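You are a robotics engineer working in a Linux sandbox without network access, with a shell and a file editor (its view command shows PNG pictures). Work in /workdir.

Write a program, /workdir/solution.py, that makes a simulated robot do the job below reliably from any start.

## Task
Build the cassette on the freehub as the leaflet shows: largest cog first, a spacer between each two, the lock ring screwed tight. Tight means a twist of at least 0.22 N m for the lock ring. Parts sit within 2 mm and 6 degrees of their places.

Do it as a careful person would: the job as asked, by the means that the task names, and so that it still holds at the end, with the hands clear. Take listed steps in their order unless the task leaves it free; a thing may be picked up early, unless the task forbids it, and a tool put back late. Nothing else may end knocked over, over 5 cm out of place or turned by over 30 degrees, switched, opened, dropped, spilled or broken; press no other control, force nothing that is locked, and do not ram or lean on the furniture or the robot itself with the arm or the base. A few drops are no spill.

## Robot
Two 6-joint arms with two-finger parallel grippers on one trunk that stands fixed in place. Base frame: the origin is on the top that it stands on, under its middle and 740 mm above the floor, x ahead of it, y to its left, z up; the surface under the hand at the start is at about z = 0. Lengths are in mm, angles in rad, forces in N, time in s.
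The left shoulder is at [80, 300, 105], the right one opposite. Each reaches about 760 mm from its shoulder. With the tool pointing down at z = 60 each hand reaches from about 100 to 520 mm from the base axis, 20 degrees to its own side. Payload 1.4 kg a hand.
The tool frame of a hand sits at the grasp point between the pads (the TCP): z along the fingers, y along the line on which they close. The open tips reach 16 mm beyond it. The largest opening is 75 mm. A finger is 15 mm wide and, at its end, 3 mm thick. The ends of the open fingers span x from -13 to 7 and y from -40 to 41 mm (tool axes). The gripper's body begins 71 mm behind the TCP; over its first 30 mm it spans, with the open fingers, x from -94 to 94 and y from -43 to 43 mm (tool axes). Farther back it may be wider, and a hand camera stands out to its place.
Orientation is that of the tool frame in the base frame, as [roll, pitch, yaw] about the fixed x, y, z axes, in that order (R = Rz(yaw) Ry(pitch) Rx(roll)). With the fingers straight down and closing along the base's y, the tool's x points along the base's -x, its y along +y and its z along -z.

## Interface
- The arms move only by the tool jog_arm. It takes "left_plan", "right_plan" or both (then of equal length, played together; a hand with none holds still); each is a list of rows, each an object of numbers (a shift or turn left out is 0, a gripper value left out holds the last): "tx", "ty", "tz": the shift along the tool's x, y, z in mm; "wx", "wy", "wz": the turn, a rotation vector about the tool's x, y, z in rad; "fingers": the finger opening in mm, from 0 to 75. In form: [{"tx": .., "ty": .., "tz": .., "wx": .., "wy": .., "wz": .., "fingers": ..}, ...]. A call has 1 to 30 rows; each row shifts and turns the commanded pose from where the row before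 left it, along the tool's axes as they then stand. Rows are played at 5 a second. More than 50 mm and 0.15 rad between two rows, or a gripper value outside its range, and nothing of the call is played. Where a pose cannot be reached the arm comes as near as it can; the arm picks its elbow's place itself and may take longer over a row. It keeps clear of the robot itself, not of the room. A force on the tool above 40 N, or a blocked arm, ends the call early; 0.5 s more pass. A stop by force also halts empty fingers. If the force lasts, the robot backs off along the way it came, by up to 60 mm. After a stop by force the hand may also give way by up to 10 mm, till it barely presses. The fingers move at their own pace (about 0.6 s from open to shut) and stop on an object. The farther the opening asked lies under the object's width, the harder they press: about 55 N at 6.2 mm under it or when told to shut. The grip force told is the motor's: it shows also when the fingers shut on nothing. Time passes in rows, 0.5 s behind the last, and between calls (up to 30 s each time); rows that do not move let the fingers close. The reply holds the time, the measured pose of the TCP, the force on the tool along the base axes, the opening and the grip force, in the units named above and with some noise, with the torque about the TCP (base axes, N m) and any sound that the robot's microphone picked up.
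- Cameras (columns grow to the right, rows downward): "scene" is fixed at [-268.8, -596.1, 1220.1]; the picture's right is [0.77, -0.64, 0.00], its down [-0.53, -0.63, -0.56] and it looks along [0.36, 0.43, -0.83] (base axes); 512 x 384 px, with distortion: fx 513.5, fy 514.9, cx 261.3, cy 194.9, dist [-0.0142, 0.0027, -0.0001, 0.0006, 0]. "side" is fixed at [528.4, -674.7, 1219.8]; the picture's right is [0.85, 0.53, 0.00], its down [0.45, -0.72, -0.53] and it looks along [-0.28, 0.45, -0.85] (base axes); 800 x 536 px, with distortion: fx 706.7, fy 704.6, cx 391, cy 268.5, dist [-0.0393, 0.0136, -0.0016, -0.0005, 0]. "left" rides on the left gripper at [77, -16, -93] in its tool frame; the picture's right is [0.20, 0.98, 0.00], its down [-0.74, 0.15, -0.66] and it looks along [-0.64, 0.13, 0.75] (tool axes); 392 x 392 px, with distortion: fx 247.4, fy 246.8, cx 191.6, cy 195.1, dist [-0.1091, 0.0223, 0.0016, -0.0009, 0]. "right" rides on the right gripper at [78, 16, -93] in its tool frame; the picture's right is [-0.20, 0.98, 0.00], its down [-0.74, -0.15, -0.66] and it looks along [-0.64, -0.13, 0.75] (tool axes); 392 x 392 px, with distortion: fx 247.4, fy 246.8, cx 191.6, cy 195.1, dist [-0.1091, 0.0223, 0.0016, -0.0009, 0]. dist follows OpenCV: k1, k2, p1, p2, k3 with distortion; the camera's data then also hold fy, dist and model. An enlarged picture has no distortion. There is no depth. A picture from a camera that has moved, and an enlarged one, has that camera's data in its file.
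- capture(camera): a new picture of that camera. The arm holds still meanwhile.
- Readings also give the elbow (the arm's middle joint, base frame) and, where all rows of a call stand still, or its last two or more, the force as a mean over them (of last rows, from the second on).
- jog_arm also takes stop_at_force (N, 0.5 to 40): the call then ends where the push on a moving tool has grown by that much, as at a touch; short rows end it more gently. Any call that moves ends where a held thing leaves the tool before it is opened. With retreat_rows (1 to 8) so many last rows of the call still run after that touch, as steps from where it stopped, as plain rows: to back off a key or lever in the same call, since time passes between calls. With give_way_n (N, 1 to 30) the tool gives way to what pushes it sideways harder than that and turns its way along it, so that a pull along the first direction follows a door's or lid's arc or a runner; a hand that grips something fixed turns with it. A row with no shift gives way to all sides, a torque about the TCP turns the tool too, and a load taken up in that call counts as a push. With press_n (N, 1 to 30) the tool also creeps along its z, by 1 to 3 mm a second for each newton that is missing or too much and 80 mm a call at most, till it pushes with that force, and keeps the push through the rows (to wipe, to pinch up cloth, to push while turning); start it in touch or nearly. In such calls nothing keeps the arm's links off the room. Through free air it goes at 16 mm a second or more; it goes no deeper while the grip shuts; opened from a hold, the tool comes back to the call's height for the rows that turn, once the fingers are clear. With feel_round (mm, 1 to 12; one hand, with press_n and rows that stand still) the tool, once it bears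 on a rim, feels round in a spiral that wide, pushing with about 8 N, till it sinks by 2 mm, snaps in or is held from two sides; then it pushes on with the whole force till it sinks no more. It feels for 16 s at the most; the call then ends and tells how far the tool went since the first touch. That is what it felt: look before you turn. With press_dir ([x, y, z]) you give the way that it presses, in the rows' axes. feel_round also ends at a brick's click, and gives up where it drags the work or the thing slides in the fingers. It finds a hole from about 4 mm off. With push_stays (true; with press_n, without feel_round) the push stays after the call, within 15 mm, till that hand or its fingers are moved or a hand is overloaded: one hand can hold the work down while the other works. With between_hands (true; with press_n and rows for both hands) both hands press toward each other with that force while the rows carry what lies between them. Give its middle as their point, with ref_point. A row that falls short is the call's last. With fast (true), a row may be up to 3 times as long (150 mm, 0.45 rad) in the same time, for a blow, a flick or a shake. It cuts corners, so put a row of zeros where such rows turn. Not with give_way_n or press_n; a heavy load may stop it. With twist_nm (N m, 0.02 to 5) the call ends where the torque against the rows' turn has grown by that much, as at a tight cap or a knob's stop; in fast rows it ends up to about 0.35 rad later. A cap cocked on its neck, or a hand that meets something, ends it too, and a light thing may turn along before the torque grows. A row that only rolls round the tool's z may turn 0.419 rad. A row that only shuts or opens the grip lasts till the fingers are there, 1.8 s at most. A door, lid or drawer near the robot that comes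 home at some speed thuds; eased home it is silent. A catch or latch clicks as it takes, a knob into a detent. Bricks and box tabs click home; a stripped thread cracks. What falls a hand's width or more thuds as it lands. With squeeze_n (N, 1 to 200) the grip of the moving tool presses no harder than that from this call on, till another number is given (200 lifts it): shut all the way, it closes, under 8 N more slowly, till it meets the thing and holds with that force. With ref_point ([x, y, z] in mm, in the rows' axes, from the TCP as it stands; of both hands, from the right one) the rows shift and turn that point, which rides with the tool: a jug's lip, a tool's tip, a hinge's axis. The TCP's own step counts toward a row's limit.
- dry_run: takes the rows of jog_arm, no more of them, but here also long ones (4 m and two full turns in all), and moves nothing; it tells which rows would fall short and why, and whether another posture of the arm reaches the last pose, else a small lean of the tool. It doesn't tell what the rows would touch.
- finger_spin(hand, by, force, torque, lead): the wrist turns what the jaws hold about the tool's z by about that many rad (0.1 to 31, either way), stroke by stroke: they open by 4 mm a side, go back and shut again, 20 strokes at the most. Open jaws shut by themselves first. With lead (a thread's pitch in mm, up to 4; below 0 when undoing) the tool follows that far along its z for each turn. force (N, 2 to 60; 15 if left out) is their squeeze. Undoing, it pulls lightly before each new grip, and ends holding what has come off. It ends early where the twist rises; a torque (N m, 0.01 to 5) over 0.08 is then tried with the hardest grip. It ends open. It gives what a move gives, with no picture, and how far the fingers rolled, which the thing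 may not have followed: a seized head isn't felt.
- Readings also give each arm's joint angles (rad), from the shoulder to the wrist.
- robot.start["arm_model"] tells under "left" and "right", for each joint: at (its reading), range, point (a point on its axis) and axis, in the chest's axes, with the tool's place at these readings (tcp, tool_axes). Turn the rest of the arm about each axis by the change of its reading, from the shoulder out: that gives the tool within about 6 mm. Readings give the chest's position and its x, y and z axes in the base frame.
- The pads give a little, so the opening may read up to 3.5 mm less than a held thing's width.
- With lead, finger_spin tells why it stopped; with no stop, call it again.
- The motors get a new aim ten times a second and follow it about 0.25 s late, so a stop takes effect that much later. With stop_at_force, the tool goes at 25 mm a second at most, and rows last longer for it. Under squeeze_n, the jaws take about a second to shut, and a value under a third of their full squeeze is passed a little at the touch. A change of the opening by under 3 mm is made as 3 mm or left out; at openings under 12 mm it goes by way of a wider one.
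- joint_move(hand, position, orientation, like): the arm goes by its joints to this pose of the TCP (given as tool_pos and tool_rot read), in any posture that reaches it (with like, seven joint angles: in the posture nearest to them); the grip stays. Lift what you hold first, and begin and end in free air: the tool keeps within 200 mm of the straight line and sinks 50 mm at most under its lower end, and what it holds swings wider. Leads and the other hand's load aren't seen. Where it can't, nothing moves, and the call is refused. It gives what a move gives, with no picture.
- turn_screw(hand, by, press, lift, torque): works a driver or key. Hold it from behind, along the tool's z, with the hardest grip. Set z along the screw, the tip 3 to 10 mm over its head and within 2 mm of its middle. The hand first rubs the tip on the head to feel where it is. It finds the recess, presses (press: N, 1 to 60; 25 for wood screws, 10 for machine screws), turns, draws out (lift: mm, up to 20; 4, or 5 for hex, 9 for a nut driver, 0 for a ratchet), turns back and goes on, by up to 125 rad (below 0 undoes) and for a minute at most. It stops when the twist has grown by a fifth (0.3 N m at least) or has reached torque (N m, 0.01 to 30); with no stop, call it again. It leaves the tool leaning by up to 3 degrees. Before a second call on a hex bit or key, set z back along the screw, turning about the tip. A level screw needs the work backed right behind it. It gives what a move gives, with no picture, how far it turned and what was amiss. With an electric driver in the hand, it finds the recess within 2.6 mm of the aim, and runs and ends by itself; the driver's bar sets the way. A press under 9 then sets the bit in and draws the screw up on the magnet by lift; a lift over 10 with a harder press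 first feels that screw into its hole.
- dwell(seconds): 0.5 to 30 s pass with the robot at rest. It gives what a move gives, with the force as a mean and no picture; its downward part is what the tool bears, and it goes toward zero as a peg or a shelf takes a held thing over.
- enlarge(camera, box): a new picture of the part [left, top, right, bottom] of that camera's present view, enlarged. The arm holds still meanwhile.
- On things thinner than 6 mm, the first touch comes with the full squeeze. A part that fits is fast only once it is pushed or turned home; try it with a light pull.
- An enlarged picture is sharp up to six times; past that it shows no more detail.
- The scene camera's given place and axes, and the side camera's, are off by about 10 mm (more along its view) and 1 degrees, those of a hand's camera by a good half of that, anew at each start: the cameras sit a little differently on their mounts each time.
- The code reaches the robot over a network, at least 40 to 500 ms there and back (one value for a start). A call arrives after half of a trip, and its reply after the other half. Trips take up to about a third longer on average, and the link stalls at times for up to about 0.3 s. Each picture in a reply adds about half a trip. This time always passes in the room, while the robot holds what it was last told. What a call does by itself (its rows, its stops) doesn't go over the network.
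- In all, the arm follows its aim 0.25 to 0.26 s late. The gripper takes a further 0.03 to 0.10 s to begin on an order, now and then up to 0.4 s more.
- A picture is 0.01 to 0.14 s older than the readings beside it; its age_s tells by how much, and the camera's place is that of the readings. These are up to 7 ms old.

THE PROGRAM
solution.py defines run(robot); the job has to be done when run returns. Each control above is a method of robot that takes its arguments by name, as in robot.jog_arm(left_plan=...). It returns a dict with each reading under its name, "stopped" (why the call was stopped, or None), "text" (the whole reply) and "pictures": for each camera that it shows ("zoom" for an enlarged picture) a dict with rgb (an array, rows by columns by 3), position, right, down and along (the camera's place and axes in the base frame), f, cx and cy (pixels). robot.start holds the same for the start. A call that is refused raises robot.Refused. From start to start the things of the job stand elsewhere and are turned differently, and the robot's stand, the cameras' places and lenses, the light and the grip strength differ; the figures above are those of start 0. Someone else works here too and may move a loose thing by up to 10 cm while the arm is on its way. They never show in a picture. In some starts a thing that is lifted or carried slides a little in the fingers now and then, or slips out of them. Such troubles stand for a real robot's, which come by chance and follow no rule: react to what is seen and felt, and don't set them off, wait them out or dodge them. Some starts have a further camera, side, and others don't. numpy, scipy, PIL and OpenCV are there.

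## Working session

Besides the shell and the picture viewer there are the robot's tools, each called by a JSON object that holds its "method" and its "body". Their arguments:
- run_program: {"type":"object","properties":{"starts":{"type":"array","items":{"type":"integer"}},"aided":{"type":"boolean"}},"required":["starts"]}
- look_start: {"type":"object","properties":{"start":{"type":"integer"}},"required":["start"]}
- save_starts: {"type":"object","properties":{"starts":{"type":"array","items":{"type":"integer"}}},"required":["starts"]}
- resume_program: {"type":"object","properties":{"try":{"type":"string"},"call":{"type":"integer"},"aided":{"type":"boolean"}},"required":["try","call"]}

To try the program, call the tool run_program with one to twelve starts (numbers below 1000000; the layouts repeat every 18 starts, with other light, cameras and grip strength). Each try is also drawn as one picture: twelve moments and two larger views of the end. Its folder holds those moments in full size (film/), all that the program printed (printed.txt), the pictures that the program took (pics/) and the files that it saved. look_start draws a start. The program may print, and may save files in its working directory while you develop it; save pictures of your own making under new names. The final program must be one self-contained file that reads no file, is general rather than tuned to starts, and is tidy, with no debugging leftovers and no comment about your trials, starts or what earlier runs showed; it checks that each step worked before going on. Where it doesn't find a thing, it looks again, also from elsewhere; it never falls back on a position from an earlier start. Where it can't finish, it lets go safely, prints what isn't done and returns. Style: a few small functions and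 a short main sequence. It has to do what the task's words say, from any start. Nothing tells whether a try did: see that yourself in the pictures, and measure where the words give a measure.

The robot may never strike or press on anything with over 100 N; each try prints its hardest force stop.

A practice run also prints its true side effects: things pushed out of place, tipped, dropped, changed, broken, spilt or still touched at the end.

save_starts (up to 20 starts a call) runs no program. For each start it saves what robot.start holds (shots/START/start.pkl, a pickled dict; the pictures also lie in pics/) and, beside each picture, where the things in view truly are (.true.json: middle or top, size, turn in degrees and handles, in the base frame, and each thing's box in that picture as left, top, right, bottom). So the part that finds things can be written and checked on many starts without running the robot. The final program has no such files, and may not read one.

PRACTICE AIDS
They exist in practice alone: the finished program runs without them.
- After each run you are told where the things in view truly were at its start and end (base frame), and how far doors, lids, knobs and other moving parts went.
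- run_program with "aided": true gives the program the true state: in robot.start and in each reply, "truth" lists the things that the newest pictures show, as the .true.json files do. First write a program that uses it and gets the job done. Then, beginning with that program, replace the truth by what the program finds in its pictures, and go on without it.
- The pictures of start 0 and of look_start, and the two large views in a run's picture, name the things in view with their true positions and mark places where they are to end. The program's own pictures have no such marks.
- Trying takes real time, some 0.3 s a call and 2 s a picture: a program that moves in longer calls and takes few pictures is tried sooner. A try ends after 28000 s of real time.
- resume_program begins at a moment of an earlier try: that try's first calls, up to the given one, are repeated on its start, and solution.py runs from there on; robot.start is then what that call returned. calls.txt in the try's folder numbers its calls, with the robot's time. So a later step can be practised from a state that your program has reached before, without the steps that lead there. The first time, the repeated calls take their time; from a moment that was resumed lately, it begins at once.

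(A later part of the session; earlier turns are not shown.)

View /workdir/pics/scenes0.png

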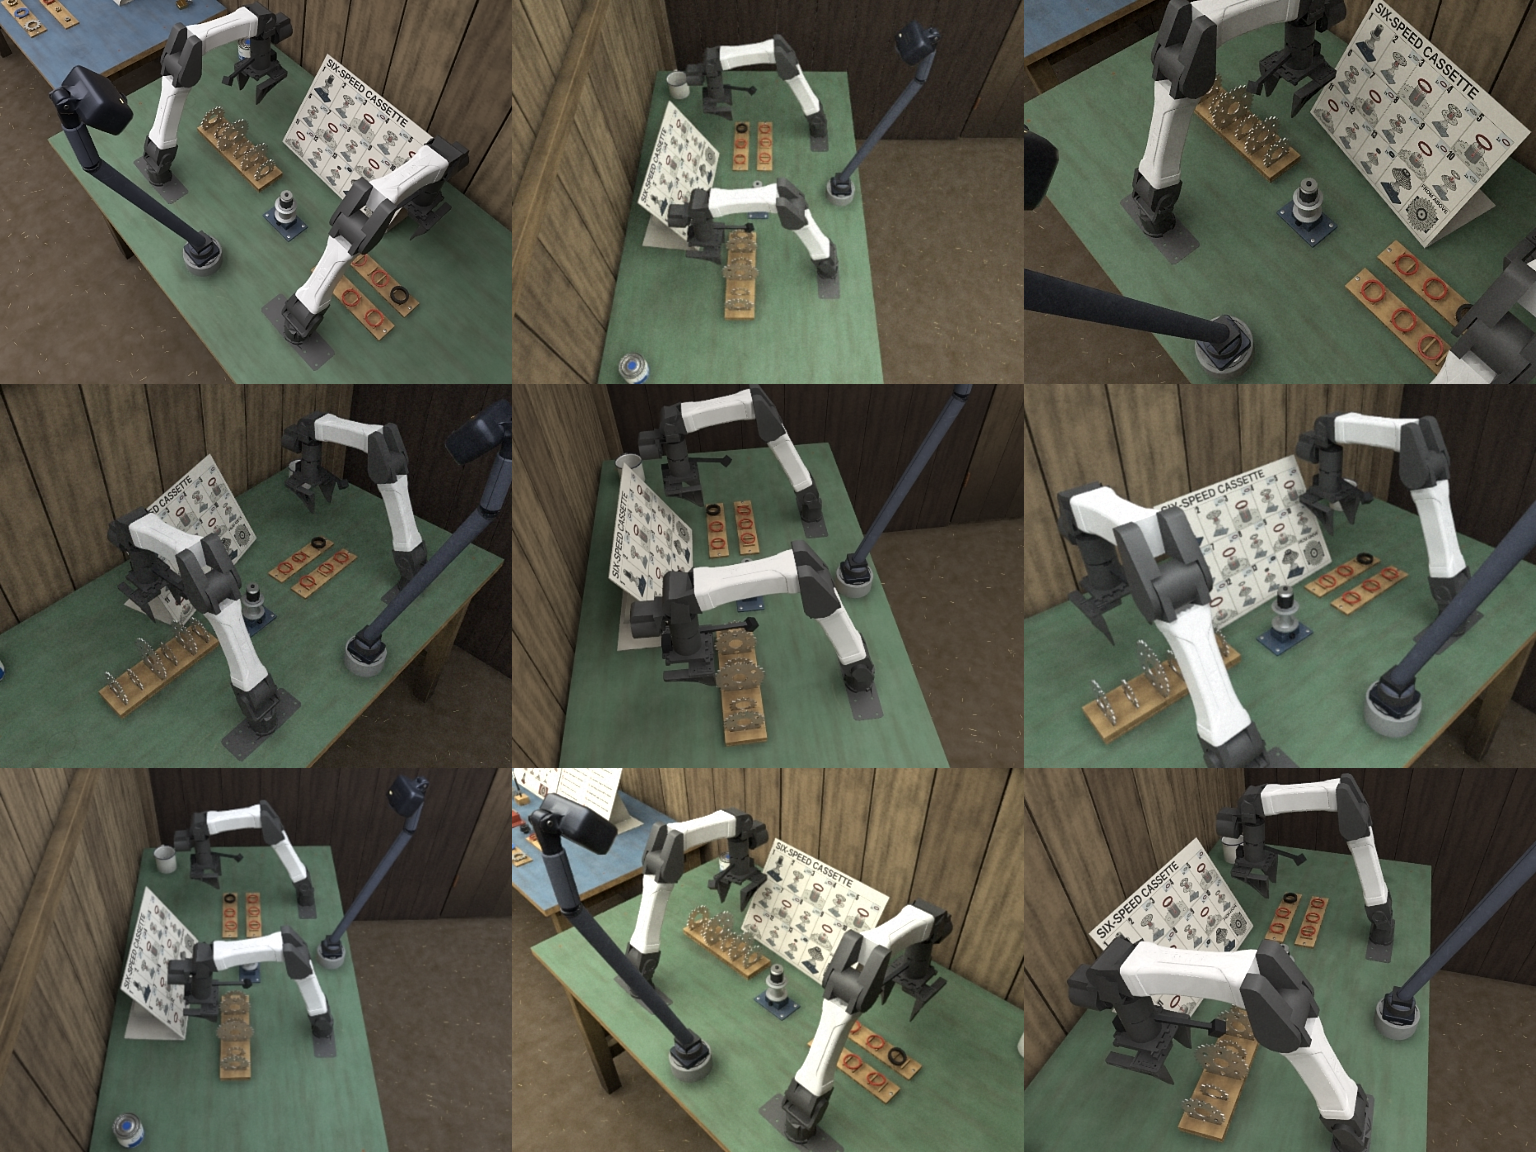

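View /workdir/pics/scenes1.png

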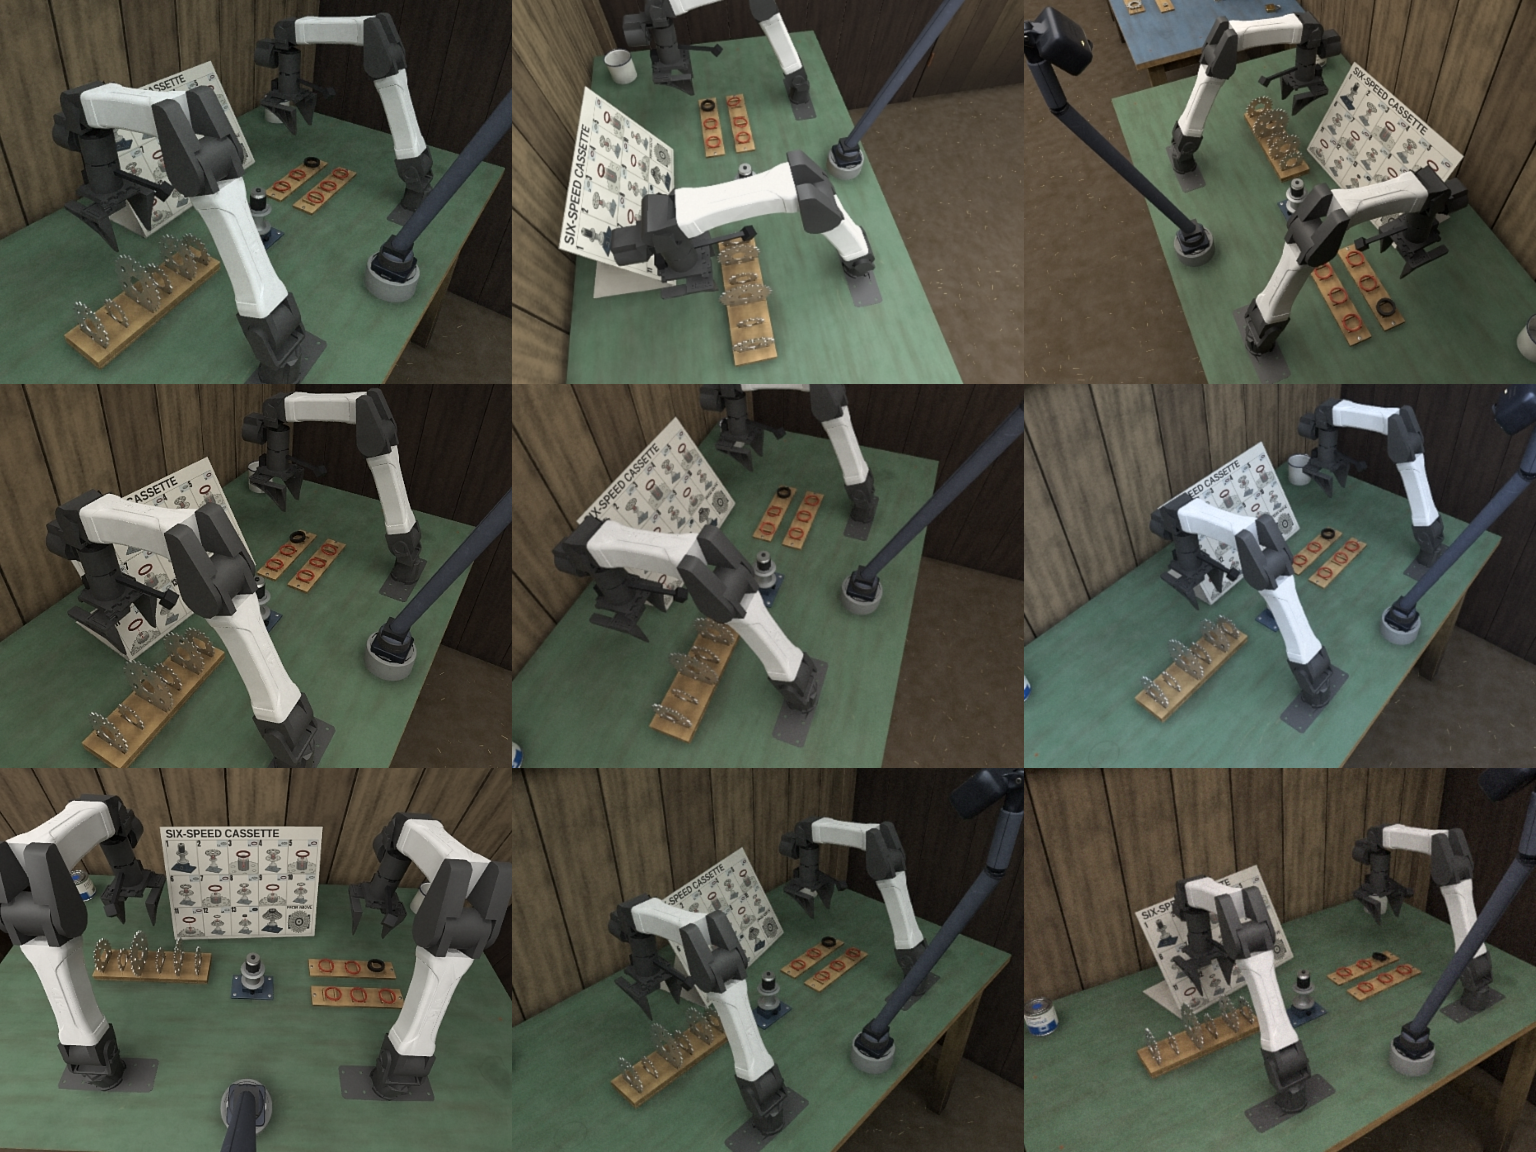

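```bash
cd /workdir; python3 -c "
import pickle,json,glob
for i in range(18):
    s=pickle.load(open(f'shots/{i}/start.pkl','rb'))
    T=json.load(open(f'shots/{i}/pics/000_scene.true.json'))['things']
    print('==',i,list(s['pictures']), s['pictures']['scene']['position'], s['pictures']['left']['f'], s['pictures']['left']['dist'][:2])
    print('   cogs',[(t['name'][:9],t['centre'][0],t['centre'][1]) for t in T if 'tooth' in t['name']])
    print('   rings',[(t['centre'][0],t['centre'][1],t['tilt']) for t in T if 'spacer' in t['name'] or 'ring' in t['name']], [(t['centre'],t['yaw']) for t in T if 'leaf' in t['name']])
"
cat > solution.py <<'E'
import numpy as np
def run(robot):
    print(dir(robot))
    r=robot.enlarge(camera='scene',box=[155,50,330,180])
    print(r['text']); print({k:(v if k!='rgb' else v.shape) for k,v in r['pictures']['zoom'].items()})
    robot.enlarge(camera='scene',box=[155,65,245,125])
    robot.enlarge(camera='scene',box=[240,65,330,125])
    robot.enlarge(camera='scene',box=[155,115,245,175])
    robot.enlarge(camera='scene',box=[240,115,330,175])
    robot.enlarge(camera='scene',box=[215,175,295,235])
    robot.enlarge(camera='scene',box=[90,150,215,220])
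    robot.enlarge(camera='scene',box=[300,180,410,245])
E
```

```text
== 0 ['scene', 'right', 'left', 'side'] [-268.8 -596.1 1220.1] 247.4 [-0.1091  0.0223]
   cogs [('twenty-ei', 290.0, 241.0), ('twenty-fo', 290.0, 143.0), ('twenty-on', 290.0, 343.0), ('eighteen ', 289.0, 95.0), ('sixteen t', 289.0, 195.0), ('fourteen ', 288.0, 295.0)]
   rings [(226.0, -251.0, 0), (214.0, -327.0, 2), (220.0, -400.0, 0), (308.0, -262.0, 10), (309.0, -338.0, 10), (310.0, -400.0, 0)] [([508.0, -45.0, 133.0], -92.0)]
== 1 ['scene', 'right', 'left', 'side'] [ 247.4 1065.8 1508.2] 247.4 [-0.1091  0.0223]
   cogs [('twenty-ei', 340.0, 343.0), ('twenty-fo', 340.0, 243.0), ('twenty-on', 340.0, 443.0), ('eighteen ', 339.0, 195.0), ('sixteen t', 339.0, 295.0), ('fourteen ', 338.0, 395.0)]
   rings [(268.0, -160.0, 10), (265.0, -234.0, 10), (270.0, -300.0, 0), (362.0, -150.0, 0), (360.0, -225.0, 0), (360.0, -300.0, 0)] [([559.0, 13.0, 133.0], -96.0)]
== 2 ['scene', 'right', 'left', 'side'] [-105.1 -278.2  922.7] 247.4 [-0.1091  0.0223]
   cogs [('twenty-ei', 340.0, 393.0), ('twenty-fo', 340.0, 293.0), ('twenty-on', 340.0, 493.0), ('eighteen ', 339.0, 245.0), ('sixteen t', 339.0, 345.0), ('fourteen ', 338.0, 445.0)]
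   rings [(270.0, -100.0, 0), (270.0, -175.0, 0), (268.0, -238.0, 10), (358.0, -108.0, 0), (359.0, -175.0, 0), (360.0, -250.0, 0)] [([551.0, 83.0, 133.0], -101.0)]
== 3 ['scene', 'right', 'left', 'side'] [-369.1  722.3 1053.4] 247.4 [-0.1091  0.0223]
   cogs [('twenty-ei', 340.0, 393.0), ('twenty-fo', 340.0, 293.0), ('twenty-on', 340.0, 493.0), ('eighteen ', 339.0, 245.0), ('sixteen t', 339.0, 345.0), ('fourteen ', 338.0, 445.0)]
   rings [(276.0, -102.0, 0), (274.0, -184.0, 10), (270.0, -250.0, 0), (360.0, -100.0, 0), (363.0, -164.0, 10), (360.0, -250.0, 0)] [([559.0, 82.0, 133.0], -74.0)]
== 4 ['scene', 'right', 'left', 'side'] [ 347.1  910.6 1059.8] 247.4 [-0.1091  0.0223]
   cogs [('twenty-ei', 340.0, 293.0), ('twenty-fo', 340.0, 193.0), ('twenty-on', 340.0, 393.0), ('eighteen ', 339.0, 145.0), ('sixteen t', 339.0, 245.0), ('fourteen ', 338.0, 345.0)]
   rings [(269.0, -213.0, 10), (270.0, -275.0, 0), (268.0, -339.0, 10), (360.0, -200.0, 0), (360.0, -275.0, 0), (364.0, -349.0, 0)] [([535.0, -74.0, 133.0], -91.0)]
== 5 ['scene', 'right', 'left', 'side'] [-291.4  538.6  719.3] 247.4 [-0.1091  0.0223]
   cogs [('twenty-ei', 340.0, 293.0), ('twenty-fo', 340.0, 193.0), ('twenty-on', 340.0, 393.0), ('eighteen ', 339.0, 145.0), ('sixteen t', 339.0, 245.0), ('fourteen ', 338.0, 345.0)]
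   rings [(270.0, -200.0, 0), (270.0, -275.0, 0), (270.0, -350.0, 0), (357.0, -209.0, 10), (356.0, -275.0, 0), (355.0, -352.0, 0)] [([507.0, -79.0, 133.0], -87.0)]
== 6 ['scene', 'right', 'left', 'side'] [ 299.9 1177.7 1406.6] 247.4 [-0.1091  0.0223]
   cogs [('twenty-ei', 340.0, 343.0), ('twenty-fo', 340.0, 243.0), ('twenty-on', 340.0, 443.0), ('eighteen ', 339.0, 195.0), ('sixteen t', 339.0, 295.0), ('fourteen ', 338.0, 395.0)]
   rings [(267.0, -161.0, 10), (266.0, -235.0, 10), (270.0, -300.0, 0), (354.0, -161.0, 10), (360.0, -225.0, 0), (360.0, -300.0, 0)] [([584.0, 112.0, 133.0], -93.0)]
== 7 ['scene', 'right', 'left', 'side'] [-402.6 -676.2 1017.4] 247.4 [-0.1091  0.0223]
   cogs [('twenty-ei', 340.0, 293.0), ('twenty-fo', 340.0, 193.0), ('twenty-on', 340.0, 393.0), ('eighteen ', 339.0, 145.0), ('sixteen t', 339.0, 245.0), ('fourteen ', 338.0, 345.0)]
   rings [(264.0, -207.0, 15), (272.0, -273.0, 0), (274.0, -342.0, 14), (360.0, -200.0, 0), (360.0, -275.0, 0), (359.0, -340.0, 16)] [([526.0, 94.0, 133.0], -92.0)]
== 8 ['scene', 'right', 'left', 'side'] [ 88.4 633.  771.8] 247.4 [-0.1091  0.0223]
   cogs [('twenty-ei', 340.0, 243.0), ('twenty-fo', 340.0, 143.0), ('twenty-on', 340.0, 343.0), ('eighteen ', 339.0, 95.0), ('sixteen t', 339.0, 195.0), ('fourteen ', 338.0, 295.0)]
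   rings [(270.0, -263.0, 6), (270.0, -325.0, 0), (270.0, -400.0, 0), (360.0, -250.0, 0), (365.0, -326.0, 0), (360.0, -400.0, 0)] [([556.0, -56.0, 133.0], -96.0)]
== 9 ['scene', 'right', 'left', 'side'] [-170.8  701.8  643.4] 247.4 [-0.1091  0.0223]
   cogs [('twenty-ei', 340.0, 343.0), ('twenty-fo', 340.0, 243.0), ('twenty-on', 340.0, 443.0), ('eighteen ', 339.0, 195.0), ('sixteen t', 339.0, 295.0), ('fourteen ', 338.0, 395.0)]
   rings [(266.0, -163.0, 10), (266.0, -225.0, 0), (270.0, -300.0, 0), (360.0, -150.0, 0), (360.0, -225.0, 0), (360.0, -300.0, 0)] [([591.0, -12.0, 133.0], -88.0)]
== 10 ['scene', 'right', 'left', 'side'] [344.3 614.6 892.1] 247.4 [-0.1091  0.0223]
   cogs [('twenty-ei', 340.0, 343.0), ('twenty-fo', 340.0, 243.0), ('twenty-on', 340.0, 443.0), ('eighteen ', 339.0, 195.0), ('sixteen t', 339.0, 295.0), ('fourteen ', 338.0, 395.0)]
   rings [(270.0, -150.0, 0), (268.0, -215.0, 10), (277.0, -307.0, 15), (360.0, -150.0, 0), (360.0, -225.0, 0), (360.0, -300.0, 0)] [([585.0, 53.0, 133.0], -92.0)]
== 11 ['scene', 'right', 'left', 'side'] [ -70.6 -767.9 1123. ] 247.4 [-0.1091  0.0223]
   cogs [('twenty-ei', 339.0, 294.0), ('twenty-fo', 340.0, 193.0), ('twenty-on', 340.0, 393.0), ('eighteen ', 339.0, 145.0), ('sixteen t', 339.0, 245.0), ('fourteen ', 338.0, 345.0)]
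   rings [(270.0, -200.0, 0), (273.0, -275.0, 0), (270.0, -350.0, 0), (360.0, -200.0, 0), (355.0, -275.0, 0), (360.0, -350.0, 0)] [([540.0, 11.0, 133.0], -82.0)]
== 12 ['scene', 'right', 'left', 'side'] [-109.8  696.6  731.7] 247.4 [-0.1091  0.0223]
   cogs [('twenty-ei', 340.0, 343.0), ('twenty-fo', 340.0, 243.0), ('twenty-on', 340.0, 443.0), ('eighteen ', 339.0, 195.0), ('sixteen t', 339.0, 295.0), ('fourteen ', 338.0, 395.0)]
   rings [(270.0, -150.0, 0), (269.0, -216.0, 15), (269.0, -288.0, 10), (360.0, -150.0, 0), (362.0, -224.0, 0), (367.0, -291.0, 14)] [([527.0, 64.0, 133.0], -96.0)]
== 13 ['scene', 'right', 'left', 'side'] [-6.000e-01  6.229e+02  8.641e+02] 247.4 [-0.1091  0.0223]
   cogs [('twenty-ei', 290.0, 343.0), ('twenty-fo', 290.0, 243.0), ('twenty-on', 290.0, 443.0), ('eighteen ', 289.0, 195.0), ('sixteen t', 289.0, 295.0), ('fourteen ', 288.0, 395.0)]
   rings [(220.0, -150.0, 0), (220.0, -225.0, 0), (217.0, -298.0, 0), (304.0, -142.0, 14), (312.0, -215.0, 10), (310.0, -300.0, 0)] [([541.0, -11.0, 133.0], -91.0)]
== 14 ['scene', 'right', 'left', 'side'] [-289.9  895.1 1056.7] 247.4 [-0.1091  0.0223]
   cogs [('twenty-ei', 340.0, 443.0), ('twenty-fo', 340.0, 343.0), ('twenty-on', 340.0, 543.0), ('eighteen ', 339.0, 295.0), ('sixteen t', 339.0, 395.0), ('fourteen ', 338.0, 495.0)]
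   rings [(270.0, -50.0, 0), (269.0, -136.0, 10), (270.0, -200.0, 0), (360.0, -50.0, 0), (360.0, -125.0, 0), (360.0, -200.0, 0)] [([552.0, 28.0, 133.0], -90.0)]
== 15 ['scene', 'right', 'left', 'side'] [-77.7   4.  624.1] 247.4 [-0.1091  0.0223]
   cogs [('twenty-ei', 340.0, 293.0), ('twenty-fo', 340.0, 193.0), ('twenty-on', 340.0, 393.0), ('eighteen ', 339.0, 145.0), ('sixteen t', 339.0, 245.0), ('fourteen ', 338.0, 345.0)]
   rings [(273.0, -210.0, 10), (270.0, -275.0, 0), (270.0, -350.0, 0), (360.0, -201.0, 0), (357.0, -275.0, 0), (366.0, -341.0, 14)] [([557.0, 37.0, 133.0], -85.0)]
== 16 ['scene', 'right', 'left', 'side'] [-411.8  809.5  919. ] 247.4 [-0.1091  0.0223]
   cogs [('twenty-ei', 340.0, 343.0), ('twenty-fo', 340.0, 243.0), ('twenty-on', 340.0, 443.0), ('eighteen ', 339.0, 195.0), ('sixteen t', 339.0, 295.0), ('fourteen ', 338.0, 395.0)]
   rings [(275.0, -159.0, 10), (270.0, -225.0, 0), (273.0, -308.0, 1), (357.0, -151.0, 0), (359.0, -227.0, 0), (360.0, -300.0, 0)] [([563.0, -38.0, 133.0], -78.0)]
== 17 ['scene', 'right', 'left', 'side'] [-568.3  735.4  838.8] 247.4 [-0.1091  0.0223]
   cogs [('twenty-ei', 340.0, 393.0), ('twenty-fo', 340.0, 293.0), ('twenty-on', 340.0, 493.0), ('eighteen ', 339.0, 245.0), ('sixteen t', 339.0, 345.0), ('fourteen ', 338.0, 445.0)]
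   rings [(270.0, -100.0, 0), (270.0, -175.0, 0), (270.0, -250.0, 0), (362.0, -100.0, 0), (360.0, -175.0, 0), (362.0, -239.0, 15)] [([582.0, 186.0, 133.0], -78.0)]
```

{"method": "run_program", "body": {"starts": [15]}}

```text
start 15: the program ran to its end; ended at 1 s after 8 calls; force stops 0; side effects: none; picture: runs/002_start15/film.png
truly, at the start (base frame, mm): twenty-eight tooth cog middle [340.0, 293.0, 65.0], turned 90.0 degrees; cog spacer middle [273.0, -210.0, 14.0], turned -94.0 degrees; twenty-four tooth cog middle [340.0, 193.0, 57.0], turned 90.0 degrees; cog spacer middle [270.0, -275.0, 17.0], turned -90.0 degrees; twenty-one tooth cog middle [340.0, 393.0, 50.0], turned 90.0 degrees; cog spacer middle [270.0, -350.0, 17.0], turned -90.0 degrees; eighteen tooth cog middle [339.0, 145.0, 44.0], turned 0.0 degrees; cog spacer middle [360.0, -201.0, 17.0], turned -87.0 degrees; sixteen tooth cog middle [339.0, 245.0, 40.0], turned 0.0 degrees; cog spacer middle [357.0, -275.0, 17.0], turned -89.0 degrees; fourteen tooth cog middle [338.0, 345.0, 36.0], turned 0.0 degrees; lock ring middle [366.0, -341.0, 18.0], turned -92.0 degrees; leaflet middle [557.0, 37.0, 133.0], turned -85.0 degrees; enamel mug middle [630.0, -580.0, 40.0], turned -76.0 degrees; small enamel tin middle [630.0, 580.0, 36.0], turned -110.0 degrees
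truly, at the end (base frame, mm): twenty-eight tooth cog middle [340.0, 293.0, 65.0], turned 90.0 degrees; cog spacer middle [273.0, -210.0, 14.0], turned -94.0 degrees; twenty-four tooth cog middle [340.0, 193.0, 57.0], turned 90.0 degrees; cog spacer middle [270.0, -275.0, 17.0], turned -90.0 degrees; twenty-one tooth cog middle [340.0, 393.0, 50.0], turned 90.0 degrees; cog spacer middle [270.0, -350.0, 17.0], turned -90.0 degrees; eighteen tooth cog middle [339.0, 145.0, 44.0], turned 0.0 degrees; cog spacer middle [360.0, -201.0, 17.0], turned -87.0 degrees; sixteen tooth cog middle [339.0, 245.0, 40.0], turned 0.0 degrees; cog spacer middle [357.0, -275.0, 17.0], turned -89.0 degrees; fourteen tooth cog middle [338.0, 345.0, 36.0], turned 0.0 degrees; lock ring middle [366.0, -341.0, 18.0], turned -92.0 degrees; leaflet middle [557.0, 37.0, 133.0], turned -85.0 degrees; enamel mug middle [630.0, -580.0, 40.0], turned -76.0 degrees; small enamel tin middle [630.0, 580.0, 36.0], turned -110.0 degrees
['Refused', '__class__', '__copy__', '__deepcopy__', '__delattr__', '__dict__', '__dir__', '__doc__', '__eq__', '__firstlineno__', '__format__', '__ge__', '__getattr__', '__getattribute__', '__getstate__', '__gt__', '__hash__', '__init__', '__init_subclass__', '__le__', '__lt__', '__module__', '__ne__', '__new__', '__reduce__', '__reduce_ex__', '__repr__', '__setattr__', '__sizeof__', '__static_attributes__', '__str__', '__subclasshook__', '__weakref__', '_answer', '_n', 'start']
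2.91 times; it has an f, cx and cy of its own
{'position': array([-77.7,   4. , 624.1]), 'right': array([ 0.0488, -0.9988,  0.    ]), 'down': array([-0.8049, -0.0393, -0.5922]), 'along': array([ 0.5915,  0.0289, -0.8058]), 'f': 800.4, 'cx': 311.3, 'cy': 425.1, 'age_s': 0.04, 'rgb': (384, 512, 3)}
```

```bash
cd /workdir; ls -R runs/002_start15; cat runs/002_start15/calls.txt; python3 -c "
import cv2,glob,numpy as np
f=sorted(glob.glob('runs/002_start15/pics/*zoom*.png'))
print(f)
ims=[cv2.imread(x) for x in f]
print([i.shape for i in ims])
ims=[cv2.resize(i,(768,576),interpolation=cv2.INTER_CUBIC) for i in ims]
cv2.imwrite('pics/a.png',np.vstack([np.hstack(ims[1:3]),np.hstack(ims[3:5])]))
cv2.imwrite('pics/b.png',np.vstack([np.hstack([ims[0],ims[5]]),np.hstack(ims[6:8])]))
"
```

```text
runs/002_start15:
calls.txt
film
film.png
pics
printed.txt
solution.py

runs/002_start15/film:
00_0s.png
01_0s.png
02_0s.png
03_0s.png
04_0s.png
05_0s.png
06_1s.png
07_1s.png
08_1s.png
09_1s.png
10_1s.png
11_1s.png

runs/002_start15/pics:
000_left.json
000_left.png
000_right.json
000_right.png
000_scene.json
000_scene.png
000_side.json
000_side.png
001_zoom.json
001_zoom.png
002_zoom.json
002_zoom.png
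003_zoom.json
003_zoom.png
004_zoom.json
004_zoom.png
005_zoom.json
005_zoom.png
006_zoom.json
006_zoom.png
007_zoom.json
007_zoom.png
008_zoom.json
008_zoom.png
1 0.1 s enlarge
2 0.2 s enlarge
3 0.3 s enlarge
4 0.4 s enlarge
5 0.5 s enlarge
6 0.6 s enlarge
7 0.7 s enlarge
8 0.8 s enlarge
['runs/002_start15/pics/001_zoom.png', 'runs/002_start15/pics/002_zoom.png', 'runs/002_start15/pics/003_zoom.png', 'runs/002_start15/pics/004_zoom.png', 'runs/002_start15/pics/005_zoom.png', 'runs/002_start15/pics/006_zoom.png', 'runs/002_start15/pics/007_zoom.png', 'runs/002_start15/pics/008_zoom.png']
[(384, 512, 3), (384, 512, 3), (384, 512, 3), (384, 512, 3), (384, 512, 3), (384, 512, 3), (384, 512, 3), (384, 512, 3)]
```

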